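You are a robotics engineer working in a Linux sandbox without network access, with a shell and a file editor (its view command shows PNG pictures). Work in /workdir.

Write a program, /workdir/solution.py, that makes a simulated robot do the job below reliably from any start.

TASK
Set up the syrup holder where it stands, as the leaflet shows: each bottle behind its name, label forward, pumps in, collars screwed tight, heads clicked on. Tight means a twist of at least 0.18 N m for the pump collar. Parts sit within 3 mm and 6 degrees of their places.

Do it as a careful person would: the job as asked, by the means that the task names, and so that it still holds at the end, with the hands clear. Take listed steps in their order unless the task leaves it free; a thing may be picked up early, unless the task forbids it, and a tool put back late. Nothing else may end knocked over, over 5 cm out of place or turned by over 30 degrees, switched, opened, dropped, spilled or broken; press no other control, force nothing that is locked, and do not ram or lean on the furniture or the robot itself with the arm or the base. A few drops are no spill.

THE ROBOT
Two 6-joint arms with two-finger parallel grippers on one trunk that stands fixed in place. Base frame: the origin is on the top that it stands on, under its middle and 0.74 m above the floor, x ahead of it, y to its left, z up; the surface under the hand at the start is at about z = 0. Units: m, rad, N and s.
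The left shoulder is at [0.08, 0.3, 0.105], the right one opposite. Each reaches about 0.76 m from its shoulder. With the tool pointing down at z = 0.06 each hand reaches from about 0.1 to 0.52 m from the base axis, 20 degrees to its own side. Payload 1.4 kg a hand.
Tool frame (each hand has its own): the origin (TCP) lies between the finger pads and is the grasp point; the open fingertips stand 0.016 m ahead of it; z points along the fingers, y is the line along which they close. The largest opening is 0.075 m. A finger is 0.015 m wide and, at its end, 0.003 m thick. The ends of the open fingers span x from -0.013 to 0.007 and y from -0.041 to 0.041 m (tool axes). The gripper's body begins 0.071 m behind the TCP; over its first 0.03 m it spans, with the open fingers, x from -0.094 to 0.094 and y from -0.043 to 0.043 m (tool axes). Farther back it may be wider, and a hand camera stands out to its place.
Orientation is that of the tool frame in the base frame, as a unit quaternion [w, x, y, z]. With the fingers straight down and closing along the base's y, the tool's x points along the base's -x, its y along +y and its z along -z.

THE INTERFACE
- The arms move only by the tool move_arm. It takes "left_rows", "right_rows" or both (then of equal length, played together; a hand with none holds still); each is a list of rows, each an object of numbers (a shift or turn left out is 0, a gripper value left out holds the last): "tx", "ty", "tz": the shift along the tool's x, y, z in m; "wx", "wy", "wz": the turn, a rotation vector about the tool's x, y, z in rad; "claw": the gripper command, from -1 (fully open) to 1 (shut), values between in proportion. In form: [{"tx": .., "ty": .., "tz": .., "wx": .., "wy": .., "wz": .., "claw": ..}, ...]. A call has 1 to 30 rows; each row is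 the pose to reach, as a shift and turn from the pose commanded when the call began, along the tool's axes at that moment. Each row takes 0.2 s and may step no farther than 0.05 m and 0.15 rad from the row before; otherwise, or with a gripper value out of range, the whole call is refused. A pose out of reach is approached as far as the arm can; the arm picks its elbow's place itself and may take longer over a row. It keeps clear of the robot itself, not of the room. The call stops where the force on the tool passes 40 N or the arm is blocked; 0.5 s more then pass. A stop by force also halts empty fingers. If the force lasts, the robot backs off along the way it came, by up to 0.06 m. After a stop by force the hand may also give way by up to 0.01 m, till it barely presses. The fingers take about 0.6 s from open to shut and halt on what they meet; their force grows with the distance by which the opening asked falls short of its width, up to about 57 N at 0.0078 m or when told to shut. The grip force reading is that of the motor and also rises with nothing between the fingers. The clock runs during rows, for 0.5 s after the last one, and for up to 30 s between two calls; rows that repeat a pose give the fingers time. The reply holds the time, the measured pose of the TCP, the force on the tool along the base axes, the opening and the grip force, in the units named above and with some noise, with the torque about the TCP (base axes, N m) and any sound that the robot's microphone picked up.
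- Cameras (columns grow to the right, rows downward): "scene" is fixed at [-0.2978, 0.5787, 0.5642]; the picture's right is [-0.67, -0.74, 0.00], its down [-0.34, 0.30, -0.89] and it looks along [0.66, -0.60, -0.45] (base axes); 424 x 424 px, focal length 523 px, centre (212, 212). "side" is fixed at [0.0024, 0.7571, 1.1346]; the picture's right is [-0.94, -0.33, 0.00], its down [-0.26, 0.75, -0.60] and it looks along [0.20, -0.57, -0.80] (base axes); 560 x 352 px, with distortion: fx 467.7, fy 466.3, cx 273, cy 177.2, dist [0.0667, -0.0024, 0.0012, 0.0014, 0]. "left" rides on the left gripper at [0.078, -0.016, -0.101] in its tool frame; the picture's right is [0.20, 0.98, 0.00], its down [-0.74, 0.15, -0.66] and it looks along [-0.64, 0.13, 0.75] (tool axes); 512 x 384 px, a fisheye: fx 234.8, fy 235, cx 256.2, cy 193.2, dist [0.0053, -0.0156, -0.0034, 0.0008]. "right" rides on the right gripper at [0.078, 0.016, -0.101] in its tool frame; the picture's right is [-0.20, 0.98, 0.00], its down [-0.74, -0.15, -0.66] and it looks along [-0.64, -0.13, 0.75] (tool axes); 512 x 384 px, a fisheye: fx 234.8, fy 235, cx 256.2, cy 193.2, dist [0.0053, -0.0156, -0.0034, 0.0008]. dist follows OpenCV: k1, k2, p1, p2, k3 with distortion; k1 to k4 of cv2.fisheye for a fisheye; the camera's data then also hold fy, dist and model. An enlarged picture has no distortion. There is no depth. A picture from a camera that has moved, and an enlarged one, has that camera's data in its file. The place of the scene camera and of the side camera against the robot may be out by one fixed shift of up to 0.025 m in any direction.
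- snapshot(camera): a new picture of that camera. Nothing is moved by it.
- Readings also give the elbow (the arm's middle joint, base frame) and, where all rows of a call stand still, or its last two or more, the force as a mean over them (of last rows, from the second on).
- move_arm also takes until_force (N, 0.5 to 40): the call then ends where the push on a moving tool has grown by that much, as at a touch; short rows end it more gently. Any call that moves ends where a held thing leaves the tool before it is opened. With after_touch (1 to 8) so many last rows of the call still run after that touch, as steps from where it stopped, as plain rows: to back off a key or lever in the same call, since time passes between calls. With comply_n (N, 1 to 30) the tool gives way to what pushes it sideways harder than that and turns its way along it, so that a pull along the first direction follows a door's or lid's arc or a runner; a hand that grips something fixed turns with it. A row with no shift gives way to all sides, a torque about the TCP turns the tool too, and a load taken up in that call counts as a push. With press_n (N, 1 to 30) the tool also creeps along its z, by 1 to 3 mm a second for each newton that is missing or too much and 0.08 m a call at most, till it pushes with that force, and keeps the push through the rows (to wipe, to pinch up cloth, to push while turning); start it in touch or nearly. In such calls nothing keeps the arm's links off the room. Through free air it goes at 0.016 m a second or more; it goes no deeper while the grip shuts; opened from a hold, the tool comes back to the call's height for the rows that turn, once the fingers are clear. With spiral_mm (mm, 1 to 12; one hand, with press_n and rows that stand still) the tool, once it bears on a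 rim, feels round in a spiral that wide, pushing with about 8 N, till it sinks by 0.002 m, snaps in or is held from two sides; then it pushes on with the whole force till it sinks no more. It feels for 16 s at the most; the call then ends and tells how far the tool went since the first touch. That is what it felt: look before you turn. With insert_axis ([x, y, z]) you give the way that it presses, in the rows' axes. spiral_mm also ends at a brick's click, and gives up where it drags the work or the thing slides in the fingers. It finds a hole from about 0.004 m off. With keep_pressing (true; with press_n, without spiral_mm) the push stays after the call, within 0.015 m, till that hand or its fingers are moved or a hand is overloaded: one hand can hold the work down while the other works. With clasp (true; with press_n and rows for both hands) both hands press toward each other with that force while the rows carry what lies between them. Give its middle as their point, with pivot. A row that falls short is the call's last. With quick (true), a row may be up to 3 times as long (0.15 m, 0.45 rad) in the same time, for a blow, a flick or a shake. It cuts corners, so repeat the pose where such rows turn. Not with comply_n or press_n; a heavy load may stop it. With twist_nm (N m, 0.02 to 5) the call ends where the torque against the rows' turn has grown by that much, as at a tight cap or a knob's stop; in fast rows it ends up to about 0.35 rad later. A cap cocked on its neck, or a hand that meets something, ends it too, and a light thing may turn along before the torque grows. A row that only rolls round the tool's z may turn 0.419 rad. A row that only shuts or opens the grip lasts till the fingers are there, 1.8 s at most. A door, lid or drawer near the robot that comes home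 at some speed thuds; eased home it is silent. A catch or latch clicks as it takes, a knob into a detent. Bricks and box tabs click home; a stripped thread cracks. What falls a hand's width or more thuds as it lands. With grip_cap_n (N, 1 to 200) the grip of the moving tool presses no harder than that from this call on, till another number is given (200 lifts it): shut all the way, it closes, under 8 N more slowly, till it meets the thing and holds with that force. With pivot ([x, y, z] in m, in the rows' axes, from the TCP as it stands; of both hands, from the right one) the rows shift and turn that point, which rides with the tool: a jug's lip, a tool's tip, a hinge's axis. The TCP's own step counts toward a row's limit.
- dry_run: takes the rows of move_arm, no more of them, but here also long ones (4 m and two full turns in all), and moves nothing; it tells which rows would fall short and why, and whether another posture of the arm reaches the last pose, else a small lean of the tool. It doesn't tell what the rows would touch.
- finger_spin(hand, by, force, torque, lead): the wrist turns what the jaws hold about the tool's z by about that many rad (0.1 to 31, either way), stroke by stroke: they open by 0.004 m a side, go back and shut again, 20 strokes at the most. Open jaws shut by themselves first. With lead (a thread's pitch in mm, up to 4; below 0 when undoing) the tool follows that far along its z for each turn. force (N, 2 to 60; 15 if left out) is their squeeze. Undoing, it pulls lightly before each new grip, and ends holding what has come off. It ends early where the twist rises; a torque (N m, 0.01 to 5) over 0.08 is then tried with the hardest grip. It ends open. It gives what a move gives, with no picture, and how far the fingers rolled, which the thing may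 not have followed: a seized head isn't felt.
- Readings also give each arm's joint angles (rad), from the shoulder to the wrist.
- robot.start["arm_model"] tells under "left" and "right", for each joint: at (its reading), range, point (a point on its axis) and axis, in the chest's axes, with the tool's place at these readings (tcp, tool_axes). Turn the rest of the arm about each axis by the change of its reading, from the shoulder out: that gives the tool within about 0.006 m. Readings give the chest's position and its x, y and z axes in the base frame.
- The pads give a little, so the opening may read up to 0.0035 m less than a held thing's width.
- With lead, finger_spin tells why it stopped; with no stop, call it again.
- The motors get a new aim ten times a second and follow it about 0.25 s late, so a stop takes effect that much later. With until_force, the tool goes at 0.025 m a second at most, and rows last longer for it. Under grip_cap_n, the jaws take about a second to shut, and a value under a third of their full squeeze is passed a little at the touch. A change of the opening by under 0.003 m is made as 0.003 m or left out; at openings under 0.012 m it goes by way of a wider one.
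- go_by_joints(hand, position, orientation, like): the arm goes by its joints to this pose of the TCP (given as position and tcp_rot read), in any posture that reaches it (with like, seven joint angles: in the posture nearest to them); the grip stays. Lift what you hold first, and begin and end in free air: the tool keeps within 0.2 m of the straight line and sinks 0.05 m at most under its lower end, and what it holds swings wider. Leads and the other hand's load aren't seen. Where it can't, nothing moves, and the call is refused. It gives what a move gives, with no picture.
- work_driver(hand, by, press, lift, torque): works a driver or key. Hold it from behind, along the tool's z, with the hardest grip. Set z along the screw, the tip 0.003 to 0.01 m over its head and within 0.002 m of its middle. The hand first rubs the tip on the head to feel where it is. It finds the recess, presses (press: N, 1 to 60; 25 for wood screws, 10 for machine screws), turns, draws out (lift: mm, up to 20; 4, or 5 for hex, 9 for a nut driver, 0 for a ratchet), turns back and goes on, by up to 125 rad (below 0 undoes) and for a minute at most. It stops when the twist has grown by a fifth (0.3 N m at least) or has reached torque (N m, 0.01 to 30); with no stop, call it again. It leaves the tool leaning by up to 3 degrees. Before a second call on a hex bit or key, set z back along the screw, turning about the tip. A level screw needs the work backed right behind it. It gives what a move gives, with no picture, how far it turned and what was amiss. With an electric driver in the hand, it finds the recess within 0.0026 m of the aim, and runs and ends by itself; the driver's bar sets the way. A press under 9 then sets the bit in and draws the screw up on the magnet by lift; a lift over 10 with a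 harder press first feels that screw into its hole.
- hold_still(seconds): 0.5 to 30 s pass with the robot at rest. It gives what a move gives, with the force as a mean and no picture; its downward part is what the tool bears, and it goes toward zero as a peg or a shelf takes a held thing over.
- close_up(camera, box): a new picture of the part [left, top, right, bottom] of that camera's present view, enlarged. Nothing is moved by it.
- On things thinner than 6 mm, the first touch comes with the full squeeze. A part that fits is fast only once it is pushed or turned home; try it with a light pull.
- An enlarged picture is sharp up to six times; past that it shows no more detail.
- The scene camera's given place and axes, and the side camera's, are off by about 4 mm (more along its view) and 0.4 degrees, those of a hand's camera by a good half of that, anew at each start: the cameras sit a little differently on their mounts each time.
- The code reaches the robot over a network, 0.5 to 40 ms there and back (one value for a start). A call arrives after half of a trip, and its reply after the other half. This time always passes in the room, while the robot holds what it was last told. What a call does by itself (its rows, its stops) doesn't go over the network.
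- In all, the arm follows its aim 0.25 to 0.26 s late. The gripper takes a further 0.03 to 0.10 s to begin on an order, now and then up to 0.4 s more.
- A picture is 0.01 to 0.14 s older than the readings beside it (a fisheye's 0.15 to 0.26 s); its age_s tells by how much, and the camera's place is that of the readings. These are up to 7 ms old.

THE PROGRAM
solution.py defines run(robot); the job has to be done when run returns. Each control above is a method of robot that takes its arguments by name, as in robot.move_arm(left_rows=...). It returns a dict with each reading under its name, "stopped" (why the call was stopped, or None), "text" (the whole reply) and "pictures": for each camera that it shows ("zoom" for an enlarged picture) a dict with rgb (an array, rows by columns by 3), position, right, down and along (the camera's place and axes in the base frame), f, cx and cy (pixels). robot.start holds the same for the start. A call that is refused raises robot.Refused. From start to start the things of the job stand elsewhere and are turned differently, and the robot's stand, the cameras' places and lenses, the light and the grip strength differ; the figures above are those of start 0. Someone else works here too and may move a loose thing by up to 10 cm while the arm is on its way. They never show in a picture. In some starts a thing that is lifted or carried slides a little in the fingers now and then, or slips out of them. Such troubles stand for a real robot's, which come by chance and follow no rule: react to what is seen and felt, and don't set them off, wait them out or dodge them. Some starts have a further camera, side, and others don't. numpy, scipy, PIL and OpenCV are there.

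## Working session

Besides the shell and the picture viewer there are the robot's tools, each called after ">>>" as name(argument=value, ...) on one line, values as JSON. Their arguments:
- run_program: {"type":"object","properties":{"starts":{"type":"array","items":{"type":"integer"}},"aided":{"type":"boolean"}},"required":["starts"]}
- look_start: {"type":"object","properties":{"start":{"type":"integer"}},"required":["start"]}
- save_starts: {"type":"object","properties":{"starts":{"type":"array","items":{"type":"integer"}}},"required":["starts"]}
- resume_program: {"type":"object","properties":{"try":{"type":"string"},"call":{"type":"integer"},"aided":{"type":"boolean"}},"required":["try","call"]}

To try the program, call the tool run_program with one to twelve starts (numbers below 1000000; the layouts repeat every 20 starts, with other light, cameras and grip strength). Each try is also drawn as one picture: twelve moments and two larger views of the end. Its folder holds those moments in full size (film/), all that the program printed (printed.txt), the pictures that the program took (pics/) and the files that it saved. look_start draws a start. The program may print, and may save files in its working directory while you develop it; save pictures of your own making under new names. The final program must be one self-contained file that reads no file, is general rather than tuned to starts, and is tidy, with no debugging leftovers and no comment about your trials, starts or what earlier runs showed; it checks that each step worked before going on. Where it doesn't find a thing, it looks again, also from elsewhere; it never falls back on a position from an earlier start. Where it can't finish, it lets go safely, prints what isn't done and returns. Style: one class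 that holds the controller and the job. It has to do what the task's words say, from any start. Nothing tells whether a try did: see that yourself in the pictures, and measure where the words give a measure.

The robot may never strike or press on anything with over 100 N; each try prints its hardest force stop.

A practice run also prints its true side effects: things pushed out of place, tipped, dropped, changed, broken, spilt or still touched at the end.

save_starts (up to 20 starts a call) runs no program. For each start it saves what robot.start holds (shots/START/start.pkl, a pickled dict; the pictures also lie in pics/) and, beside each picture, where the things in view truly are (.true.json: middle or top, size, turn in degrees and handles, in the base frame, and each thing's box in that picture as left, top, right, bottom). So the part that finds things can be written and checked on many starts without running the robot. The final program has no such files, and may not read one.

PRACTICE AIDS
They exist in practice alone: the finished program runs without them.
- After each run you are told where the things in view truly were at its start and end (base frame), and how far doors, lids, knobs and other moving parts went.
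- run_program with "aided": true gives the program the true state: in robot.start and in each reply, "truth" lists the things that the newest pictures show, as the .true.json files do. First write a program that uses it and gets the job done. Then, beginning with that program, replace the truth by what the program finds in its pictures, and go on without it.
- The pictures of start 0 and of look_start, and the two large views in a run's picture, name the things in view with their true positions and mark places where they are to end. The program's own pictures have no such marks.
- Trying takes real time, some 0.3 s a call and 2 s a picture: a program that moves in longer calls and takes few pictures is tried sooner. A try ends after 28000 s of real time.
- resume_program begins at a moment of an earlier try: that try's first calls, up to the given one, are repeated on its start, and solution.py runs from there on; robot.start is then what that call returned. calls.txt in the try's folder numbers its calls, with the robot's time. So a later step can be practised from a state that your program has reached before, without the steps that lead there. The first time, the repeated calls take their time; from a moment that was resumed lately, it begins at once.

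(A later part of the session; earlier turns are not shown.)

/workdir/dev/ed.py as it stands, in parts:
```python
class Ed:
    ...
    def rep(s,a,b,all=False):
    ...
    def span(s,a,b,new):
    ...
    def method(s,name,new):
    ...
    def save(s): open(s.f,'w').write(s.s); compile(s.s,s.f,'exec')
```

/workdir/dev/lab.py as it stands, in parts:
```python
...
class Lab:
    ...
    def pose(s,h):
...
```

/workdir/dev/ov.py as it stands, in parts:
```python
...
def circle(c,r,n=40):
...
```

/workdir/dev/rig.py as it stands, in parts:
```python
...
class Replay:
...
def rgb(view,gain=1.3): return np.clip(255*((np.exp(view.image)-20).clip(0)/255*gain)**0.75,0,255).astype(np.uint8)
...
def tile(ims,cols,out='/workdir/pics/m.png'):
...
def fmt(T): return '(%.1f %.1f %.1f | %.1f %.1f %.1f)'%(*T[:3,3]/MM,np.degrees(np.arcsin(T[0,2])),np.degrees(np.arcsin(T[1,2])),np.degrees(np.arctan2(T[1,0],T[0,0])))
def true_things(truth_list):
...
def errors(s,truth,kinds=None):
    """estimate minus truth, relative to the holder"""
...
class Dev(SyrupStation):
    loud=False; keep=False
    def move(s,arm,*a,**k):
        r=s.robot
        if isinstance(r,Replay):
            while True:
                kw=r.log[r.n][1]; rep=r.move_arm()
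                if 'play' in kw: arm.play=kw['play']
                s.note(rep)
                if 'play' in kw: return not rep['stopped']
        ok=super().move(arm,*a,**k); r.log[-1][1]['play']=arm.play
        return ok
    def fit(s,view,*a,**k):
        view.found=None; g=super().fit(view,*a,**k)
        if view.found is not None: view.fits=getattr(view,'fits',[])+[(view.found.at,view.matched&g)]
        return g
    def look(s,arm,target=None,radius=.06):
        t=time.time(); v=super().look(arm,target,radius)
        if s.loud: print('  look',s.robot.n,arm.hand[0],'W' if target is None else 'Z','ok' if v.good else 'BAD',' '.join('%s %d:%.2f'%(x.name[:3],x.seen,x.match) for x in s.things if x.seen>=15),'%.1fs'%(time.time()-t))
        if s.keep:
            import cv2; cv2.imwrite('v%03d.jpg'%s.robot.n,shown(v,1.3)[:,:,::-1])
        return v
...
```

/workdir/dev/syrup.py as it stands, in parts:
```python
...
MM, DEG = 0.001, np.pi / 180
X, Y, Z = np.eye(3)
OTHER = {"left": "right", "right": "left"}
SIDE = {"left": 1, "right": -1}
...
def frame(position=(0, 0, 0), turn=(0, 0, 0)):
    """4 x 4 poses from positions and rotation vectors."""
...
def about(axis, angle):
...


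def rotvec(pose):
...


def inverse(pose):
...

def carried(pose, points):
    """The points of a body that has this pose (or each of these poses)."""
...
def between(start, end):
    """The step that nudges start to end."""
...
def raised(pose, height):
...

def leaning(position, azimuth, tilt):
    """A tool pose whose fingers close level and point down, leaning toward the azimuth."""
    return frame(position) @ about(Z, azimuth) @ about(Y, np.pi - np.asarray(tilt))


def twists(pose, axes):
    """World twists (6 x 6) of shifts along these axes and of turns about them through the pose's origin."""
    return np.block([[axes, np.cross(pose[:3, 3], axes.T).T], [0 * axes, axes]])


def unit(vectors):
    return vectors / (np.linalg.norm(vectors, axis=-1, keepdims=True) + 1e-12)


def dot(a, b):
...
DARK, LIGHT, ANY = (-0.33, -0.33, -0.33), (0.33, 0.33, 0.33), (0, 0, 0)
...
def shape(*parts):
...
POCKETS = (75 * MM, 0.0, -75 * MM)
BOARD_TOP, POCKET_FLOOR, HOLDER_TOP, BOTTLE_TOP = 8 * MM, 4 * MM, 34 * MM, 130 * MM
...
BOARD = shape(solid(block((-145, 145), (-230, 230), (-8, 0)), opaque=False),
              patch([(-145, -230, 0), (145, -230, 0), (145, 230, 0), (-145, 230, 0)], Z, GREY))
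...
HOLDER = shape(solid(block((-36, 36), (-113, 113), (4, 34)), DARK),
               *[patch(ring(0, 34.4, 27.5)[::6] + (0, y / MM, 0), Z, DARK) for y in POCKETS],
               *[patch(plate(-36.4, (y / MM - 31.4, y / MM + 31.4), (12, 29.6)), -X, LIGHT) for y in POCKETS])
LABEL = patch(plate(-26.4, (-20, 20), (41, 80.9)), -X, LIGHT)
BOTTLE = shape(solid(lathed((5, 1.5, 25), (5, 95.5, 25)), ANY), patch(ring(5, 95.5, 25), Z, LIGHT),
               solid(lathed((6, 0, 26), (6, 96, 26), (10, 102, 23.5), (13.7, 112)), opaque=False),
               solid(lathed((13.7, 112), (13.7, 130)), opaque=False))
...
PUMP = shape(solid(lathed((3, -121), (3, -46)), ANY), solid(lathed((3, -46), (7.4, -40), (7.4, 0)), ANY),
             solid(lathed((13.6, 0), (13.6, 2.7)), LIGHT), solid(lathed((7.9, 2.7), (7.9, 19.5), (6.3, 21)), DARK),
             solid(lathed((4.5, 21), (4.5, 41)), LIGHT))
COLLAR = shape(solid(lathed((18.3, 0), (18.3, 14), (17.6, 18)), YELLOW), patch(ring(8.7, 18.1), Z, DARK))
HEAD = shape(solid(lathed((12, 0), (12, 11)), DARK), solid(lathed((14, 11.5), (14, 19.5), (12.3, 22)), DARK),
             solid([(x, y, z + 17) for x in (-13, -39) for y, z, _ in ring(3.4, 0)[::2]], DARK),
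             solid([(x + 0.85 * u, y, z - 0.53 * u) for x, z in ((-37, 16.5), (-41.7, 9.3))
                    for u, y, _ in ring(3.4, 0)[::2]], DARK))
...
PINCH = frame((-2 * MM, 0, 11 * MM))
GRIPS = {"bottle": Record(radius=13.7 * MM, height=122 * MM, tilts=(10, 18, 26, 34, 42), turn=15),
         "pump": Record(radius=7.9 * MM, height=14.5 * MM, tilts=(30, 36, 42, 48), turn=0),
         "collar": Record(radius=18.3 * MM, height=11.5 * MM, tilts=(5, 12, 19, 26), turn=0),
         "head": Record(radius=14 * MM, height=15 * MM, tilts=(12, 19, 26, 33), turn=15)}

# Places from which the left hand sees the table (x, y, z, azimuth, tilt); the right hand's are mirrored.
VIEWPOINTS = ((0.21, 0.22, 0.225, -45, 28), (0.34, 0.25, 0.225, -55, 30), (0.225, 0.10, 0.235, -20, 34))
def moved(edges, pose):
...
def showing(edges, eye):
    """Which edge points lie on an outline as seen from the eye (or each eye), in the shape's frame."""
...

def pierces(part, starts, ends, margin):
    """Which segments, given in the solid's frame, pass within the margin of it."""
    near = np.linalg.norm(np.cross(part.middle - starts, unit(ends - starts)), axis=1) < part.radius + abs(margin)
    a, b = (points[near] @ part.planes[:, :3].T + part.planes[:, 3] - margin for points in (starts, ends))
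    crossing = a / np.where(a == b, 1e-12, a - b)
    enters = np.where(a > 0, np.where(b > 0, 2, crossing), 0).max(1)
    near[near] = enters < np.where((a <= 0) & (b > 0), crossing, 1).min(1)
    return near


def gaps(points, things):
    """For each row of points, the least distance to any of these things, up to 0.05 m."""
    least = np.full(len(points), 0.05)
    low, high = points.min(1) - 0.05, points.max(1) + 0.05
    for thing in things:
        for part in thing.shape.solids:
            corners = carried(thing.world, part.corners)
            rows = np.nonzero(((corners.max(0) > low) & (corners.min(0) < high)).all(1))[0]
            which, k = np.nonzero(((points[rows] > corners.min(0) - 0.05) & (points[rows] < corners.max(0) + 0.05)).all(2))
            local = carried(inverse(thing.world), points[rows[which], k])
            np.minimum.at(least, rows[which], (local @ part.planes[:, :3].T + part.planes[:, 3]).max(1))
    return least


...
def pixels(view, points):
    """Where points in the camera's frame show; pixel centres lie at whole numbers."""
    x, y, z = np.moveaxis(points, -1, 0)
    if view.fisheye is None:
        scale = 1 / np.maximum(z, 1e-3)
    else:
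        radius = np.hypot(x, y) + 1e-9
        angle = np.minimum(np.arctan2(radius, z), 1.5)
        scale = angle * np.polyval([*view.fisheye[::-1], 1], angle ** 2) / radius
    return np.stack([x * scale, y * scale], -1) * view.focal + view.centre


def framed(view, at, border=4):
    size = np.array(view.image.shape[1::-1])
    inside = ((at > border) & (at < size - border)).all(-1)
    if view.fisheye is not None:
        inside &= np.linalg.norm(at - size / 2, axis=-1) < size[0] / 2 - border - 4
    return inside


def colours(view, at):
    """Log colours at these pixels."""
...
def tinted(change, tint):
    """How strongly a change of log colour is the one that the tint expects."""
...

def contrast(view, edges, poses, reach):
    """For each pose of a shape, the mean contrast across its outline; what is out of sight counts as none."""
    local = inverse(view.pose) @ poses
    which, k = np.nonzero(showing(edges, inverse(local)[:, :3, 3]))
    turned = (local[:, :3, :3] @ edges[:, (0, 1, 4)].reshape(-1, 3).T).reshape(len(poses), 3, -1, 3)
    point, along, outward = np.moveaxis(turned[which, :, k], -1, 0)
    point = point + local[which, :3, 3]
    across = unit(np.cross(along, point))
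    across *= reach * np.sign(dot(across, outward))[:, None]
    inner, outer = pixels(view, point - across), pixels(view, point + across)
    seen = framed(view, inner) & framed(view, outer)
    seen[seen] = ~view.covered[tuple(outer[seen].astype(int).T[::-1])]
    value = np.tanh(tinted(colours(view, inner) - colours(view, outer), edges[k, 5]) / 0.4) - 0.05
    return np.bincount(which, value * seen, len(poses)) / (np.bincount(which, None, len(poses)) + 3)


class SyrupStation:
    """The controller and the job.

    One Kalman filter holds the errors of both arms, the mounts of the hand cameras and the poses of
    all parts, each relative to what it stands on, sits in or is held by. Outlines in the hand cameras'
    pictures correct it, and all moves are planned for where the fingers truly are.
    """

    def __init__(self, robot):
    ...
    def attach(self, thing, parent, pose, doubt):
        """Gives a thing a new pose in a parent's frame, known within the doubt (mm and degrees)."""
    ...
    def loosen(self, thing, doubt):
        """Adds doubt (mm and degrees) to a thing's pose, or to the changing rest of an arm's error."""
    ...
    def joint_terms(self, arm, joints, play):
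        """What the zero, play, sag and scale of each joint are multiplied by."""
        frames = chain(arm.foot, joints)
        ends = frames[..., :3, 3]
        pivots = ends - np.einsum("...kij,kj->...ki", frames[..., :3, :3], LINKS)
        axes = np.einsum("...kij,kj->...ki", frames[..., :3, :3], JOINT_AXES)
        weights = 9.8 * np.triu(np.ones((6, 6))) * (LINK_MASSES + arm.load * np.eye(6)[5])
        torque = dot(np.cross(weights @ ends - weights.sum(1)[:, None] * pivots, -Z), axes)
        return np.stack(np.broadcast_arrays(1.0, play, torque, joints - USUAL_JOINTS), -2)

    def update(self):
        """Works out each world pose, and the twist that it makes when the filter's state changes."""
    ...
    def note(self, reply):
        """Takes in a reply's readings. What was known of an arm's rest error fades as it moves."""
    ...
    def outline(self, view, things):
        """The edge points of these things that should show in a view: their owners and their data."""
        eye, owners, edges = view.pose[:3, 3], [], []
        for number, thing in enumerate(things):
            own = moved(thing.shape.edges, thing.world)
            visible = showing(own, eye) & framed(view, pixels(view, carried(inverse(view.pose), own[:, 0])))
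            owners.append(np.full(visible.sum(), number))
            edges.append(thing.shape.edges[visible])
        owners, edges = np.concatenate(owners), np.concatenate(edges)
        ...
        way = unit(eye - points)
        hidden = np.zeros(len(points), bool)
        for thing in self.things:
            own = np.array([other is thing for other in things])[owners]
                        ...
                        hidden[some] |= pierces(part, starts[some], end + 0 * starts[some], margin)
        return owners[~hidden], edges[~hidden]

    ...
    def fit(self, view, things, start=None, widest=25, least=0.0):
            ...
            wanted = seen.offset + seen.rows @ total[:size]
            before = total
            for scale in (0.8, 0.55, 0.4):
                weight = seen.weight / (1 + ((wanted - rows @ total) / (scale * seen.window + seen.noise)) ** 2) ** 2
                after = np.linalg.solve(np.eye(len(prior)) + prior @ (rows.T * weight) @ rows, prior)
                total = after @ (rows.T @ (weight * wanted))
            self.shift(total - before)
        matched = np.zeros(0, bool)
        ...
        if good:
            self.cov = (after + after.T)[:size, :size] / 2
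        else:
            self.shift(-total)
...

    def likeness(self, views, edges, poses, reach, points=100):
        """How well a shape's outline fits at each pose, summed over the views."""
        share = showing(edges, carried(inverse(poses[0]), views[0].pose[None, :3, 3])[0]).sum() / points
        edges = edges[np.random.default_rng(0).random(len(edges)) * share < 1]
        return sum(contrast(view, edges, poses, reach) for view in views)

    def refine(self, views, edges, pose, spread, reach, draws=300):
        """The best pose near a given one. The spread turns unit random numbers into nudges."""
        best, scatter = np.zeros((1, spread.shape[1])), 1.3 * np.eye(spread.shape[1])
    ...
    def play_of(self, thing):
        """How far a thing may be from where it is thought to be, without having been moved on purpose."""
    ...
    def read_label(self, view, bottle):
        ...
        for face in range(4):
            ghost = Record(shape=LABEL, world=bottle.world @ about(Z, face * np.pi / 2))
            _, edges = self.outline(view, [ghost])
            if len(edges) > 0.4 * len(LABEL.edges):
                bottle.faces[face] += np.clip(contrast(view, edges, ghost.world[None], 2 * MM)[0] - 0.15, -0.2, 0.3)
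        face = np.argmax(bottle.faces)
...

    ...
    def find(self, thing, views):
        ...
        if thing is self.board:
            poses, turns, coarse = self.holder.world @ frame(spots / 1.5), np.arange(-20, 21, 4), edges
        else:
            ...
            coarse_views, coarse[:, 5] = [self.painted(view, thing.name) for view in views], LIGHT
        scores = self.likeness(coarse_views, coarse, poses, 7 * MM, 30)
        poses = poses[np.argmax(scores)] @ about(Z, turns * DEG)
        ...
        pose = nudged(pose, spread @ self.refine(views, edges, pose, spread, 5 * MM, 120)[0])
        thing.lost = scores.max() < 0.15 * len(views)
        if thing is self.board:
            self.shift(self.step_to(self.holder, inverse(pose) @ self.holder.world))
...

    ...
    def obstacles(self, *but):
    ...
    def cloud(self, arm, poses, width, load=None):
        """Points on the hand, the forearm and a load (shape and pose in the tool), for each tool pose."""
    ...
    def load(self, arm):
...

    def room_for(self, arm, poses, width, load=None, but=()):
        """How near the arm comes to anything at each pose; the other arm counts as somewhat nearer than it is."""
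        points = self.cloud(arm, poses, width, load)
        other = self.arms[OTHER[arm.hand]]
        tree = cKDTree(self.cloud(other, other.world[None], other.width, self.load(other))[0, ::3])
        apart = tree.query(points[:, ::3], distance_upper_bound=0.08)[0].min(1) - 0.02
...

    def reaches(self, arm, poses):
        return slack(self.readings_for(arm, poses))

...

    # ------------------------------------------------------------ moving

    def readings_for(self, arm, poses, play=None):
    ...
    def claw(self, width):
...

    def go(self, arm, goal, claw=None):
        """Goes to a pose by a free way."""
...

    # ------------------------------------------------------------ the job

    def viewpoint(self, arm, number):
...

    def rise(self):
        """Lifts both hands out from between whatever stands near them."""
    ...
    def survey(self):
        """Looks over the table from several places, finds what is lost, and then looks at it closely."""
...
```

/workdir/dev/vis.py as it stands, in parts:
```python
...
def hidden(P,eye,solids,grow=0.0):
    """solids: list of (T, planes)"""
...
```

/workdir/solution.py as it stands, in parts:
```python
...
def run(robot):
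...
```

```bash
cd /workdir/dev; cat > r1.py <<'E'
from rig import *
import cProfile,pstats
r=Replay(sys.argv[1]); s=Dev(r); s.loud=len(sys.argv)>2; s.keep=True
os.makedirs('/tmp/v',exist_ok=True); os.chdir('/tmp/v')
f=s.find
def find(t,v):
    f(t,v); print('find',t.name,fmt(t.world),t.lost)
if s.loud: s.find=find
def main(): s.rise(); s.survey()
if len(sys.argv)>3:
    s.keep=False; cProfile.run('main()','/tmp/prof'); pstats.Stats('/tmp/prof').sort_stats('cumtime').print_stats(22)
else: main()
print(errors(s,r.start['truth'])); print([b.faces.round(1).tolist() for b in s.bottles], s.names.round(2).tolist())
E
python3 r1.py /workdir/runs/010_start29 1 1 2>&1 | cut -c1-200 | grep -v '^$'
```

```text
  look 4 l W ok hol 82:0.82 2.5s
  look 6 l W ok hol 68:0.97 1.7s
  look 8 l W ok hol 54:0.74 2.0s
  look 10 l W ok hol 82:0.68 1.1s
  look 12 r W ok hol 82:0.82 2.0s
  look 14 r W ok hol 82:0.94 0.9s
  look 16 r W ok hol 55:0.84 0.9s
  look 18 r W ok hol 82:0.77 0.5s
find board (274.0 15.9 7.8 | 0.0 -0.0 1.9) False
find collar (289.1 240.9 7.9 | 0.0 -0.0 72.4) False
find collar (226.9 240.2 7.9 | 0.0 -0.0 154.5) False
find collar (294.8 267.9 -0.1 | 0.0 -0.0 42.6) False
find vanilla (358.2 158.7 7.9 | 0.0 -0.0 -90.8) False
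find caramel (364.6 63.6 7.9 | 0.0 -0.0 -81.1) False
find mint (368.6 252.8 7.9 | 0.0 -0.0 -152.4) False
find head (309.7 -131.0 7.8 | 0.0 -0.0 -89.7) False
find head (227.0 -140.2 7.8 | -0.0 -0.0 91.7) False
find head (153.6 -125.0 7.8 | 0.0 -0.0 -93.9) False
  look 20 l W ok boa 36:0.81 hol 48:0.90 pum 15:0.93 pum 43:0.74 hea 53:0.94 hea 47:0.96 hea 53:0.68 5.0s
  look 21 l Z ok boa 41:1.00 hol 76:0.95 pum 16:0.88 pum 25:0.76 hea 54:0.94 hea 48:1.00 hea 43:0.91 2.3s
  look 22 l Z ok pum 20:1.00 pum 38:0.84 pum 39:0.49 hea 34:0.94 2.4s
  look 24 l W ok boa 36:0.75 hol 32:1.00 pum 96:0.95 pum 152:0.80 pum 144:0.40 car 160:0.47 hea 64:1.00 hea 64:0.95 5.1s
  look 25 l Z ok boa 24:0.71 hol 27:1.00 pum 97:0.87 pum 153:0.79 pum 142:0.75 car 160:0.42 hea 64:0.95 hea 18:1.00 2.5s
  look 26 l Z ok hol 71:1.00 car 160:0.47 4.0s
  look 28 l W ok boa 51:0.90 hol 79:0.71 pum 98:0.79 pum 16:0.62 pum 23:1.00 car 160:0.17 col 74:0.92 hea 60:0.75 hea 51:0.98 hea 58:0.84 3.6s
  look 29 l Z ok boa 49:0.80 hol 79:0.96 pum 16:0.19 pum 24:0.42 car 99:0.27 hea 60:0.92 hea 54:0.94 hea 57:0.81 3.0s
  look 30 l Z BAD hol 22:1.00 car 160:0.18 col 60:0.97 3.3s
  look 32 r W ok boa 53:0.89 hol 82:0.80 pum 52:0.90 pum 42:0.52 pum 87:0.78 van 97:0.55 car 110:0.35 min 77:0.56 col 84:0.95 col 68:0.99 hea 65:0.97 hea 44:0.95 hea 30:0.97 3.2s
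  look 33 r Z ok boa 54:0.70 hol 82:0.72 pum 35:0.91 pum 37:0.78 car 29:0.66 col 74:1.00 col 68:0.97 hea 65:0.95 hea 61:0.89 hea 64:0.94 0.8s
  look 34 r Z ok hol 24:0.75 pum 49:0.69 van 86:0.66 car 74:0.50 min 76:0.39 col 84:0.90 col 68:1.00 3.4s
  look 36 r W ok boa 30:0.70 hol 34:0.91 pum 153:0.30 pum 152:0.19 pum 123:0.23 van 141:0.66 car 160:0.16 min 148:0.39 col 84:1.00 col 84:0.96 hea 67:0.90 1.6s
  look 37 r Z ok boa 29:0.45 hol 80:0.78 pum 151:0.66 van 141:0.67 car 126:0.56 min 146:0.46 col 84:0.95 col 84:0.99 4.4s
  look 38 r Z ok hol 25:1.00 van 196:0.67 car 126:0.66 min 146:0.40 col 84:0.98 col 84:0.96 3.2s
  look 40 r W ok boa 74:0.96 hol 82:0.66 pum 151:0.65 pum 151:0.80 pum 144:0.67 van 68:0.68 car 25:0.84 min 24:0.79 col 84:1.00 col 66:1.00 hea 67:0.96 hea 63:0.95 hea 53:0.96 1.7s
  look 41 r Z ok boa 49:0.92 hol 82:0.73 van 49:0.76 car 26:0.96 min 15:0.40 col 84:0.95 col 66:1.00 hea 18:1.00 hea 63:0.89 1.5s
  look 42 r Z ok hol 19:0.68 pum 109:0.69 van 69:0.90 car 27:0.89 min 24:0.33 col 84:1.00 col 39:1.00 1.8s
Fri Dec 25 16:38:18 2026    /tmp/prof
         15530088 function calls (14646735 primitive calls) in 83.898 seconds
   Ordered by: cumulative time
   List reduced from 348 to 22 due to restriction <22>
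   ncalls  tottime  percall  cumtime  percall filename:lineno(function)
        1    0.000    0.000   83.898   83.898 {built-in method builtins.exec}
        1    0.000    0.000   83.898   83.898 <string>:1(<module>)
        1    0.000    0.000   83.898   83.898 /workdir/dev/r1.py:9(main)
        1    0.001    0.001   83.850   83.850 /workdir/dev/syrup.py:848(survey)
       26    0.001    0.000   64.266    2.472 /workdir/dev/rig.py:94(look)
       26    0.006    0.000   64.264    2.472 /workdir/dev/syrup.py:614(look)
       89    0.003    0.000   43.779    0.492 /workdir/dev/syrup.py:652(rematch)
      115    0.006    0.000   40.062    0.348 /workdir/dev/rig.py:90(fit)
      115    3.366    0.029   40.056    0.348 /workdir/dev/syrup.py:549(fit)
      587    0.098    0.000   35.267    0.060 /workdir/dev/syrup.py:586(likeness)
      587    0.014    0.000   34.921    0.059 {built-in method builtins.sum}
     1804    0.038    0.000   34.907    0.019 /workdir/dev/syrup.py:590(<genexpr>)
     1230   12.680    0.010   34.885    0.028 /workdir/dev/syrup.py:334(contrast)
       81    0.132    0.002   26.845    0.331 /workdir/dev/syrup.py:592(refine)
      487    2.547    0.005   18.553    0.038 /workdir/dev/syrup.py:504(outline)
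       10    0.010    0.001   18.444    1.844 /workdir/dev/r1.py:6(find)
       10    0.012    0.001   18.433    1.843 /workdir/dev/syrup.py:696(find)
       71    0.032    0.000   18.277    0.257 /workdir/dev/syrup.py:604(guess)
    48564    2.731    0.000   11.946    0.000 /workdir/dev/syrup.py:256(pierces)
      727    0.083    0.000   10.534    0.014 /workdir/dev/syrup.py:451(shift)
      766    0.568    0.001    9.657    0.013 /workdir/dev/syrup.py:427(update)
boa(0 -0 0°) pum(-1 -3) pum(1 -1) pum(2 -1) van(2 3 -2°) car(3 1 -0°) min(6 22 -53°) col(0 2) col(-0 2) col(11 66) hea(-0 -3 1°) hea(1 -1 -0°) hea(0 -2 -0°)
[[0.9, -0.4, 0.0, 0.0], [0.2, -0.6, 0.0, 0.0], [0.0, 0.0, 0.0, -0.2]] [[0.36, 0.28, 0.09], [0.3, 0.29, 0.0], [0.21, 0.02, 0.23]]
```

```bash
cd /workdir/dev; cat > r2.py <<'E'
from rig import *
r=Replay(sys.argv[1]); s=Dev(r)
FORM={'board':BOARD,'holder':HOLDER,'collar':COLLAR,'head':HEAD,'pump':PUMP}
def find(t,views):
    T=true_things(r.start['truth']); H=[p for n,p in T if n=='holder'][0]; ims=[]
    for v in views:
        P=H@v.beside_holder; im=cv2.resize(rgb(v),None,fx=1.2,fy=1.2)[:300]
        for n,p in T:
            e=moved(FORM.get(n,BOTTLE).edges,p); e=e[showing(e,P[:3,3])]
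            for u in pixels(v,carried(inverse(P),e[:,0])):
                if abs(u).max()<2000: cv2.circle(im,tuple(np.int32(((u+.5)*1.2-.5)*8)),6,(255,0,0),-1,cv2.LINE_AA,3)
        ims.append(im)
    tile(ims[:3]+ims[4:7],3); sys.exit()
s.find=find; s.rise(); s.survey()
E
python3 r2.py /workdir/runs/010_start29
```

```text
(no output)
```

View /workdir/pics/m.png

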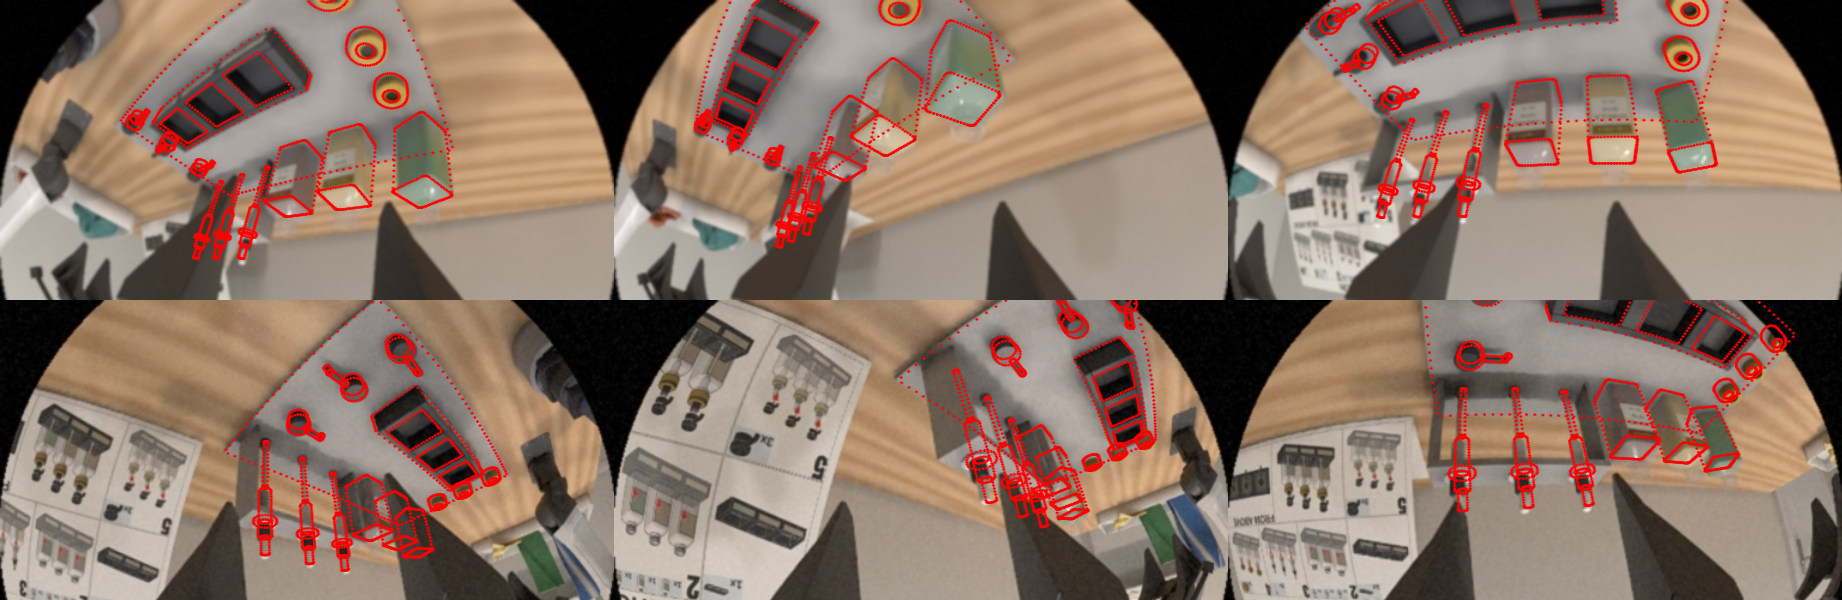

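```bash
cd /workdir/dev; python3 - <<'E'
from ed import Ed
e=Ed()
e.span('def twists(','def unit(','''def cross(a, b):
    return a[..., (1, 2, 0)] * b[..., (2, 0, 1)] - a[..., (2, 0, 1)] * b[..., (1, 2, 0)]


def twists(pose, axes):
    """World twists (6 x 6) of shifts along these axes and of turns about them through the pose's origin."""
    twist = np.zeros((6, 6))
    twist[:3, :3] = twist[3:, 3:] = axes
    twist[:3, 3:] = cross(pose[:3, 3], axes.T).T
    return twist


''')
e.rep('np.cross(','cross(',True)
e.rep("cross(weights @ ends - weights.sum(1)[:, None] * pivots, -Z)","cross(weights @ ends - weights.sum(1)[:, None] * pivots, -Z)")
e.rep("vectors / (np.linalg.norm(vectors, axis=-1, keepdims=True) + 1e-12)","vectors / np.sqrt(dot(vectors, vectors) + 1e-24)[..., None]")
e.span('def pierces(','def gaps(','''def pierces(part, starts, ends, margins):
    """Which segments, given in the solid's frame, pass within their margins of it."""
    a, b = (points @ part.planes[:, :3].T + part.planes[:, 3] - margins[:, None] for points in (starts, ends))
    crossing = a / np.where(a == b, 1e-12, a - b)
    enters = np.where(a > 0, np.where(b > 0, 2, crossing), 0).max(1)
    return enters < np.where((a <= 0) & (b > 0), crossing, 1).min(1)


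''')
e.span('''        hidden = np.zeros(len(points), bool)
        for thing in self.things:''','''        return owners[~hidden]''','''        hidden, dark = np.zeros(len(points), bool), (edges[:, 5] == DARK).all(1)
        for thing in self.things:
            own = owners == (things.index(thing) if thing in things else -1)
            for part in thing.shape.solids:
                if part.opaque and not thing.lost and thing is not view.arm.camera:
                    middle = carried(thing.world, part.middle[None])[0] - eye
                    k = np.nonzero(middle @ middle - (way @ middle) ** 2 < (part.radius + 2 * MM) ** 2)[0]
                    if len(k):  # a dark outline also vanishes before something dark
                        offsets = np.where(dark[k] & (part.tint == DARK), -0.15, np.where(own[k], 0, 4 * MM))
                        local = carried(inverse(thing.world), np.vstack([points[k] + way[k] * offsets[:, None], eye]))
                        hidden[k] |= pierces(part, local[:-1], local[-1:], np.where(own[k], -0.3, 1.5) * MM)
''')
e.span('def contrast(','class SyrupStation','''def contrast(view, edges, poses, reach):
    """For each pose of a shape, the mean contrast across its outline, and the share of that which is in sight."""
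    local = inverse(view.pose) @ poses
    which, k = np.nonzero(showing(edges, inverse(local)[:, :3, 3]))
    turned = np.float32(local[:, :3] @ np.dstack([edges[:, (0, 1, 4)], np.tile((1, 0, 0), (len(edges), 1))]).reshape(-1, 4).T)
    point, along, outward = np.moveaxis(turned.reshape(len(poses), 3, -1, 3)[which, :, k], -1, 0)
    across = unit(cross(along, point))
    across *= float(reach) * np.sign(dot(across, outward))[:, None]
    inner, outer = pixels(view, point - across), pixels(view, point + across)
    seen = framed(view, inner) & framed(view, outer)
    seen[seen] = ~view.covered[tuple(outer[seen].astype(int).T[::-1])]
    change = colours(view, inner[seen]) - colours(view, outer[seen])
    value = np.tanh(tinted(change, edges[k[seen], 5]) / 0.4) - 0.05
    sums = [np.bincount(which[seen], weights, len(poses)) for weights in (value, None)]
    return sums / (np.bincount(which, None, len(poses)) + 3)


''')
e.rep("scale = angle * np.polyval([*view.fisheye[::-1], 1], angle ** 2) / radius","scale = angle * np.polyval(np.array([*view.fisheye[::-1], 1], angle.dtype), angle * angle) / radius")
e.rep("np.linalg.norm(at - size / 2, axis=-1) < size[0] / 2 - border - 4","dot(at - size / 2, at - size / 2) < (size[0] / 2 - border - 4) ** 2")
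e.method('likeness','''
    def likeness(self, views, edges, poses, reach, points=100):
        """How well a shape's outline fits at each pose, in the views that have it in sight."""
        stride = showing(edges, carried(inverse(poses[0]), views[0].pose[None, :3, 3])[0]).sum() / points
        edges = edges[np.arange(len(edges)) * 0.618 % 1 * stride < 1]
        total, sight = sum(contrast(view, edges, poses, reach) for view in views)
        return total / (0.6 * sight + 0.4 * len(views))
''')
e.rep("contrast(view, edges, ghost.world[None], 2 * MM)[0] - 0.15","contrast(view, edges, ghost.world[None], 2 * MM)[0, 0] - 0.15")
e.rep("poses, turns, coarse = self.holder.world @ frame(spots / 1.5), np.arange(-20, 21, 4), edges","poses, turns, coarse = self.holder.world @ frame(spots[::3] / 1.5), np.arange(-20, 21, 4), edges")
e.rep("self.likeness(coarse_views, coarse, poses, 7 * MM, 30)","self.likeness(coarse_views, coarse, poses, 7 * MM, 120 if thing is self.board else 24)")
e.rep("scores.max() < 0.15 * len(views)","scores.max() < 0.1\n        thing.score = scores.max()")
e.rep("Record(shape=LABEL, world","Record(at=None, shape=LABEL, world")
e.save()
E
sed -i "s/fmt(t.world),t.lost)/fmt(t.world),round(t.score,2))/" r1.py
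export OMP_NUM_THREADS=1 OPENBLAS_NUM_THREADS=1
python3 r1.py /workdir/runs/010_start29 1 1 2>&1 | cut -c1-160 | grep -v '^$' | grep -v '^  look' | sed 's#/workdir/dev/##'
```

```text
find board (283.2 44.5 7.5 | 0.0 -0.0 -1.3) 0.25
find collar (311.2 232.7 7.5 | 0.0 -0.0 98.7) 0.63
find collar (247.5 234.2 7.5 | 0.0 0.0 75.1) 0.47
find collar (176.5 248.7 7.5 | 0.0 -0.0 98.6) 0.37
find vanilla (375.9 143.8 7.5 | 0.0 -0.0 -95.6) 0.4
find caramel (380.6 74.0 7.5 | 0.0 0.0 54.9) 0.26
find mint (392.2 239.2 7.5 | 0.0 0.0 -160.8) 0.3
find head (309.2 -140.8 7.5 | 0.0 -0.0 -93.3) 0.73
find head (226.6 -125.2 7.5 | 0.0 -0.0 88.3) 0.62
find head (155.1 -123.0 7.5 | 0.0 -0.0 -96.9) 0.57
Fri Dec 25 16:40:39 2026    /tmp/prof
         2969829 function calls (2936307 primitive calls) in 53.763 seconds
   Ordered by: cumulative time
   List reduced from 335 to 22 due to restriction <22>
   ncalls  tottime  percall  cumtime  percall filename:lineno(function)
        1    0.000    0.000   53.763   53.763 {built-in method builtins.exec}
        1    0.000    0.000   53.763   53.763 <string>:1(<module>)
        1    0.000    0.000   53.763   53.763 r1.py:9(main)
        1    0.001    0.001   53.743   53.743 syrup.py:857(survey)
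       26    0.001    0.000   33.116    1.274 rig.py:94(look)
       26    0.006    0.000   33.113    1.274 syrup.py:622(look)
      321    0.042    0.000   27.706    0.086 syrup.py:593(likeness)
      985   11.935    0.012   27.551    0.028 syrup.py:339(contrast)
      321    0.011    0.000   27.527    0.086 {built-in method builtins.sum}
     1272    0.015    0.000   27.516    0.022 syrup.py:597(<genexpr>)
       77    0.005    0.000   22.238    0.289 rig.py:90(fit)
       77    3.779    0.049   22.233    0.289 syrup.py:556(fit)
       10    0.000    0.000   19.555    1.956 r1.py:6(find)
       10    0.014    0.001   19.554    1.955 syrup.py:704(find)
       43    0.074    0.002   19.024    0.442 syrup.py:600(refine)
       41    0.002    0.000   17.310    0.422 syrup.py:660(rematch)
       33    0.015    0.000    9.298    0.282 syrup.py:612(guess)
      467    0.061    0.000    4.642    0.010 syrup.py:457(shift)
     3500    2.212    0.001    4.204    0.001 syrup.py:299(framed)
      522    0.333    0.001    4.007    0.008 syrup.py:433(update)
     4100    2.923    0.001    3.836    0.001 syrup.py:287(pixels)
boa(0 -0 0°) pum(0 -0) pum(1 -1) pum(1 -1) van(0 0 0°) car(-0 -0 -0°) min(2 1 1°) col(0 0) col(0 0) col(-0 0) hea(-0 -1 0°) hea(0 0 -0°) hea(0 -0 -0°)
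[[2.7, -0.4, 0.0, -0.4], [2.1, -0.4, 0.0, -0.8], [0.0, -0.4, -1.2, 0.0]] [[0.39, 0.3, 0.1], [0.32, 0.31, 0.0], [0.21, 0.02, 0.22]]
```

```bash
cd /workdir/dev; python3 - <<'E'
from ed import Ed
e=Ed()
e.rep('''                after = np.linalg.solve(np.eye(len(prior)) + prior @ (rows.T * weight) @ rows, prior)
                total = after @ (rows.T @ (weight * wanted))
''','''                system = np.eye(len(prior)) + spread @ (weight[:, None] * rows)
                total = np.linalg.solve(system, spread @ (weight * wanted))
''')
e.rep("            before = total\n","            before, spread = total, prior @ rows.T\n")
e.rep('''            self.cov = (after + after.T)[:size, :size] / 2
''','''            after = np.linalg.solve(system, prior)[:size, :size]
            self.cov = (after + after.T) / 2
''')
e.rep('''def leaning(''','''def backed(pose, distance):
    return pose @ frame(np.multiply.outer(distance, -Z))


def leaning(''')
e.span('GRIPS = {','# Places from','''GRIPS = {"bottle": Record(radius=13.7 * MM, height=122 * MM, tilts=(10, 18, 26, 34, 42), turn=15, lift=42 * MM),
         "pump": Record(radius=7.9 * MM, height=14.5 * MM, tilts=(30, 36, 42, 48), turn=0, lift=130 * MM),
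         "collar": Record(radius=18.3 * MM, height=11.5 * MM, tilts=(5, 12, 19, 26), turn=0, lift=50 * MM),
         "head": Record(radius=14 * MM, height=15 * MM, tilts=(12, 19, 26, 33), turn=15, lift=20 * MM)}
AZIMUTHS = np.arange(36) * 10 * DEG
STANDOFF = 40 * MM
''')
e.rep('''    # ------------------------------------------------------------ moving
''','''    def grasps(self, thing):
        """The tool's poses in a thing's frame, by azimuth and tilt."""
        grip = GRIPS[thing.kind]
        return leaning(grip.height * Z, AZIMUTHS[:, None], np.multiply(grip.tilts, DEG)) @ inverse(PINCH)

    def opening(self, thing):
        return 2 * GRIPS[thing.kind].radius + 16 * MM

    def merits(self, arm, thing, pose, roughly=False):
        """How well each grasp can take a thing from this pose or leave it there; below zero it cannot."""
        tools = pose @ self.grasps(thing)
        stages = np.array([tools, backed(tools, STANDOFF / 2), backed(tools, STANDOFF), raised(tools, GRIPS[thing.kind].lift)])
        merit = np.minimum(self.reaches(arm, stages).min(0) - 0.07, 0.25) * 4
        if thing.kind == "head":
            merit[abs(np.sin(AZIMUTHS)) > 0.55] = -1
        for stage in [] if roughly else stages:
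            room = self.room_for(arm, stage[merit > 0], self.opening(thing), but=(thing, self.board), alone=True)
            merit[merit > 0] = np.minimum(merit[merit > 0], (room - 2 * MM) / (8 * MM))
        return merit + 0.02 * np.cos(AZIMUTHS[:, None] + rotvec(pose)[2] + SIDE[arm.hand] * 0.7) - 0.02

    def plans(self, thing, goal):
        """Ways to bring a thing to a goal in one grasp, the best first."""
        plans, grasps = [], self.grasps(thing)
        for arm in self.arms.values():
            here, there = self.merits(arm, thing, thing.world), self.merits(arm, thing, goal)
            for index in zip(*np.nonzero(here > 0)):
                turn = 0 if GRIPS[thing.kind].turn else np.argmax(there[:, index[1]]) - index[0]
                pair = here[index], there[index[0] + turn, index[1]]
                plans.append(Record(merit=min(pair) + 0.1 * min(pair) * max(pair), arm=arm, grasp=grasps[index],
                                    goal=goal @ about(Z, turn * AZIMUTHS[1])))
        return sorted((plan for plan in plans if plan.merit > 0), key=lambda plan: -plan.merit)

    def stopover(self, thing, goal):
        """A free place on the board where a thing can be set down, turned so that it can go on to its goal."""
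        level = frame(turn=rotvec(inverse(self.board.world) @ goal) * Z)
        spots = [thing.pose[:3, 3] * (1, 1, 0)] + [(x, y, 0) for x in np.arange(-0.11, 0.12, 0.022)
                                                   for y in np.arange(-0.19, 0.2, 0.027)]
        poses = (self.board.world @ frame(spots) @ level)[:, None] @ about(Z, AZIMUTHS)
        room = gaps(carried(poses.reshape(-1, 4, 4), thing.shape.skin[::5]), self.obstacles(thing, self.board))
        room = room.reshape(poses.shape[:2])
        ends = [[self.merits(arm, thing, pose) for arm in self.arms.values()] for pose in (thing.world, goal)]
        apart = abs((np.arange(36)[:, None] - np.arange(36) + 18) % 36 - 18)

        def worth(k, roughly):
            middle = np.array([self.merits(arm, Record(**{**vars(thing), "kind": thing.kind}), poses[k, 0], roughly) for arm in self.arms.values()])
            first, second = ([np.minimum(end, np.roll(middle, -turn, 1)).max() for turn in range(36)] for end in ends)
            onward = (np.array(second) * (np.array(second) > 0) - (np.array(second) <= 0) * 9 - 0.3 * apart).max(1)
            value = np.minimum(np.minimum(first, onward), (room[k] - 8 * MM) / (15 * MM)) - 0.01 * apart[0]
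            value -= 0.5 * np.linalg.norm(poses[k, 0, :3, 3] - thing.world[:3, 3])
            return np.where((np.array(first) > 0) & (room[k] > 10 * MM), value, -99)

        free = sorted(np.nonzero(room.max(1) > 10 * MM)[0], key=lambda k: -worth(k, True).max())[:8]
        values = np.array([worth(k, False) for k in free])
        return [poses[free[k], values[k].argmax()] for k in np.argsort(-values.max(1)) if values[k].max() > -99]

    def watch(self, arm, spot, busy):
        """Takes the idle hand to where it sees a spot from its own side, clear of the other hand's poses."""
        other = self.arms[OTHER[arm.hand]]
        tree = cKDTree(self.cloud(other, np.array(busy), 0.06).reshape(-1, 3)[::5])
        ways = [(bearing, distance) for distance in (0.2, 0.24, 0.28, 0.32, 0.38, 0.45) for bearing in (70, 58, 82, 45, 100)]
        poses = np.array([leaning((*(spot[:2] - distance * np.array([np.cos(b * DEG), -SIDE[arm.hand] * np.sin(b * DEG)])), 0.225),
                                  -SIDE[arm.hand] * min(b - 15, 55) * DEG, 30 * DEG) for b, distance in ways])
        poses = poses[self.reaches(arm, poses) > 0.1]
        poses = poses[self.room_for(arm, poses, 0.075, alone=True) > 0.025]
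        poses = poses[[tree.query(points[::3])[0].min() > 0.06 for points in self.cloud(arm, poses, 0.075)]]
        if not len(poses):
            raise RuntimeError(f"there is no room for the {arm.hand} hand to stand by")
        if np.linalg.norm(poses[:3, :3, 3] - arm.world[:3, 3], axis=1).min() > 0.02:
            self.go(arm, poses[0], 0.075)

    # ------------------------------------------------------------ moving
''')
e.rep('''Record(**{**vars(thing), "kind": thing.kind})''','thing')
e.rep("def room_for(self, arm, poses, width, load=None, but=()):","def room_for(self, arm, poses, width, load=None, but=(), alone=False):")
e.span('''        other = self.arms[OTHER[arm.hand]]
        tree = cKDTree(self.cloud(other, other.world''','    def reaches','''        room = np.minimum(gaps(points, self.obstacles(*but)), points[..., 2].min(1))
        if alone:
            return room
        other = self.arms[OTHER[arm.hand]]
        tree = cKDTree(self.cloud(other, other.world[None], other.width, self.load(other))[0, ::3])
        return np.minimum(room, tree.query(points[:, ::3], distance_upper_bound=0.08)[0].min(1) - 0.02)

''')
e.rep('''    # ------------------------------------------------------------ the job
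''','''    def grip(self, arm, width, **options):
        """Opens or shuts the fingers where they are."""
        self.note(self.robot.move_arm(**{arm.hand + "_rows": [self.claw(width)] * 4}, **options))

    def middle(self, thing):
        return carried(thing.world, thing.shape.skin.mean(0)[None])[0]

    def inspect(self, arm, thing, target=None):
        """Looks at a thing closely; tells whether it is where it is thought to be."""
        size = np.ptp(thing.shape.skin, axis=0).max()
        self.look(arm, self.middle(thing) if target is None else target, 0.55 * size + 0.02)
        return thing.seen > 15 and thing.match > 0.4

    def servo(self, arm, wanted, look, tolerance):
        """Corrects the tool's pose, looking each time, until it is near the wanted one."""
        for _ in range(6):
            self.move(arm, [wanted()], speed=0.05)
            look()
            if np.linalg.norm(between(arm.world, wanted()) * (1, 1, 0.7, 0.03, 0.03, 0.03)) < tolerance:
                return True
        return False

    def pick(self, thing, plan):
        arm, grip = plan.arm, GRIPS[thing.kind]
        grasp = inverse(frame(thing.world[:3, 3])) @ thing.world @ plan.grasp
        wanted = lambda back: backed(frame(thing.world[:3, 3]) @ grasp, back)
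        self.go(arm, wanted(STANDOFF), self.opening(thing))
        self.look(arm)
        self.loosen(thing, np.divide(self.play_of(thing), 4))
        if not self.inspect(arm, thing):
            raise RuntimeError("moved")
        self.servo(arm, lambda: wanted(15 * MM), lambda: self.inspect(arm, thing), 2.5 * MM)
        self.servo(arm, lambda: wanted(0), lambda: self.inspect(arm, thing), 1.2 * MM)
        self.grip(arm, 0)
        if abs(arm.width - 2 * grip.radius + 1.5 * MM) > 4 * MM:
            raise RuntimeError("missed")
        pose = inverse(arm.world) @ thing.world
        pose[1, 3] -= carried(pose, grip.height * Z[None])[0, 1]
        arm.held = thing
        self.attach(thing, arm, pose, (1, 0.3, 1, 1.5, 1.5, 1.5))
        self.inspect(arm, thing)
        self.move(arm, [raised(arm.world, grip.lift)], speed=0.06)
        self.loosen(thing, (1, 0.3, 1, 1, 3, 1))
        self.look(arm)
        if not self.inspect(arm, thing):
            raise RuntimeError("lost")

    def holding_at(self, arm, pose):
        """The tool's pose that has the held thing at this pose."""
        return pose @ inverse(arm.held.pose)

    def release(self, arm, parent, pose=None, doubt=(1, 1, 0.2, 0.1, 0.1, 2)):
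        thing = arm.held
        self.grip(arm, self.opening(thing))
        if pose is None:
            pose = inverse(parent.world) @ thing.world
            pose = frame(pose[:3, 3] * (1, 1, 0), rotvec(pose) * Z)
        arm.held, arm.load = None, 0.0
        self.attach(thing, parent, pose, doubt)
        self.move(arm, [backed(arm.world, STANDOFF)], speed=0.06)

    # ------------------------------------------------------------ the job
''')
e.save()
e=Ed('rig.py')
e.rep('''        ok=super().move(arm,*a,**k); r.log[-1][1]['play']=arm.play
''','''        w0=arm.world; ok=super().move(arm,*a,**k); r.log[-1][1]['play']=arm.play
        if s.loud:
            d=between(np.array(a[0][-1]),arm.world); m=between(w0,np.array(a[0][-1])); h=arm.hand
            print('  move',r.n,h[0],'by',(m[:3]/MM).round(1),'%.0f°'%(np.linalg.norm(m[3:])/DEG),'off',(d[:3]/MM).round(1),(d[3:]/DEG).round(1),'F',np.round(s.reply[h+'_contact_force']),'w %.1f'%(arm.width/MM))
''')
e.rep('''' '.join('%s %d:%.2f'%(x.name[:3],x.seen,x.match) for x in s.things if x.seen>=15),'%.1fs'%(time.time()-t))''',
'''' '.join('%s %d:%.2f'%(x.name[:3],x.seen,x.match) for x in s.things if x.seen>=15 and (x in s.focus or x.match<.45)),*['held'+fmt(a.held.world) for a in s.arms.values() if a.held])''')
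e.rep("loud=False; keep=False","loud=False; keep=False; focus=()")
e.s+='''
def dump(s,name):
    d={k:v for k,v in vars(s).items() if k!='robot'}; pickle.dump(d,open(name,'wb')); print('dumped',name,'at call',s.robot.n)
def undump(robot,path,cls=None):
    s=(cls or Dev).__new__(cls or Dev); vars(s).update(pickle.load(open(path,'rb'))); s.robot=robot
    return s
def tru(s,*names):
    return '; '.join('%s %s yaw %s tilt %s'%(t['name'][:12],t['centre'],t['yaw'],t['tilt']) for t in s.robot.truth if any(n in t['name'] for n in names))
'''
e.save()
E
cat > r3.py <<'E'
from rig import *
r=Replay(sys.argv[1]); s=Dev(r); s.rise(); s.survey(); dump(s,'/workdir/dev/s_'+sys.argv[1].split('start')[1]+'.pkl')
E
export OMP_NUM_THREADS=1 OPENBLAS_NUM_THREADS=1
(for n in 20 21 29; do python3 r3.py ../runs/010_start$n; done) & (for n in 34 26 35; do python3 r3.py ../runs/010_start$n; done); wait
cat > p1.py <<'E'
from rig import *
for n in (20,21,29,34,26,35):
    s=undump(None,f's_{n}.pkl')
    for k,b in enumerate([s.bottles[0],s.bottles[1],s.bottles[2]]):
        t=time.time(); goal=s.holder.world@frame((0,POCKETS[k],POCKET_FLOOR)); P=s.plans(b,goal)
        d=lambda p,b:'%s merit %.2f az %.0f→%.0f tilt %.0f'%(p.arm.hand,p.merit,*[np.degrees(np.arctan2(T[1,2],T[0,2])) for T in (b.world@p.grasp,p.goal@p.grasp)],np.degrees(np.arccos(-p.grasp[2,2])))
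        print(n,b.name,fmt(b.world),len(P),d(P[0],b) if P else '',end=' ')
        if not P:
            m=s.stopover(b,goal); print('stop',len(m),fmt(m[0]),d(s.plans(b,m[0])[0],b),end=' ')
            s.attach(b,s.board,inverse(s.board.world)@m[0],(1,)*6); P=s.plans(b,goal); print('then',d(P[0],b) if P else None,end='')
        print(' %.1fs'%(time.time()-t))
        s.attach(b,s.holder,frame((0,POCKETS[k],POCKET_FLOOR)),(1,)*6)
E
python3 p1.py
```

```text
dumped /workdir/dev/s_20.pkl at call 42
dumped /workdir/dev/s_34.pkl at call 42
dumped /workdir/dev/s_21.pkl at call 42
dumped /workdir/dev/s_26.pkl at call 42
dumped /workdir/dev/s_29.pkl at call 42
dumped /workdir/dev/s_35.pkl at call 42
20 vanilla (417.5 220.1 7.9 | 0.1 -0.1 173.8) 0  stop 8 (422.8 216.2 7.9 | -0.0 0.0 61.2) left merit 1.08 az 44→-69 tilt 42 then left merit 1.09 az 1→-59 tilt 26 8.2s
20 caramel (411.0 108.3 7.6 | -0.3 -0.0 -101.5) 6 left merit 0.80 az -91→11 tilt 42  0.9s
20 mint (418.9 299.6 7.6 | -0.0 0.1 1.6) 36 left merit 1.10 az -38→-39 tilt 26  0.8s
21 vanilla (431.9 156.9 7.8 | -0.2 -0.1 0.7) 49 left merit 1.10 az -39→-40 tilt 26  0.6s
21 caramel (439.3 71.6 8.1 | -0.2 0.2 71.6) 32 left merit 1.09 az -9→-80 tilt 26  1.0s
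21 mint (438.0 247.9 7.7 | 0.0 -0.1 131.1) 21 left merit 1.08 az 21→-110 tilt 34  0.8s
29 vanilla (370.7 160.6 6.0 | -0.2 0.0 0.6) 60 left merit 1.10 az -29→-30 tilt 26  1.0s
29 caramel (370.8 72.5 6.3 | 0.0 -0.0 1.1) 51 left merit 1.10 az -39→-40 tilt 26  1.6s
29 mint (383.0 254.3 5.9 | -0.2 0.1 -154.2) 0  stop 8 (350.9 192.3 6.0 | -0.0 -0.0 -59.7) left merit 1.09 az -64→30 tilt 34 then right merit 1.09 az 50→110 tilt 42 10.5s
34 vanilla (407.0 98.6 7.8 | -0.3 -0.1 -0.1) 59 left merit 1.10 az -40→-40 tilt 26  0.9s
34 caramel (389.5 -7.4 8.1 | -0.4 -0.1 -101.0) 5 left merit 0.45 az -90→10 tilt 34  1.2s
34 mint (408.0 185.3 7.8 | -0.1 0.1 -1.6) 31 left merit 1.10 az -42→-40 tilt 26  0.8s
26 vanilla (420.5 99.4 7.5 | -0.2 0.3 0.2) 54 right merit 1.10 az 40→40 tilt 42  0.8s
26 caramel (402.4 11.6 8.1 | -0.1 0.3 -131.0) 3 right merit 0.40 az -11→120 tilt 42  1.2s
26 mint (420.3 188.8 7.5 | -0.2 0.1 1.5) 32 left merit 1.10 az -38→-40 tilt 26  0.7s
35 vanilla (403.0 107.1 8.2 | -0.1 0.1 2.2) 65 right merit 1.10 az 42→42 tilt 42  0.8s
35 caramel (406.6 19.1 8.3 | -0.3 0.1 2.4) 66 left merit 1.10 az -37→-38 tilt 26  1.2s
35 mint (416.7 200.9 8.1 | -0.0 0.2 169.3) 7 left merit 1.04 az 49→-118 tilt 42  0.8s
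```

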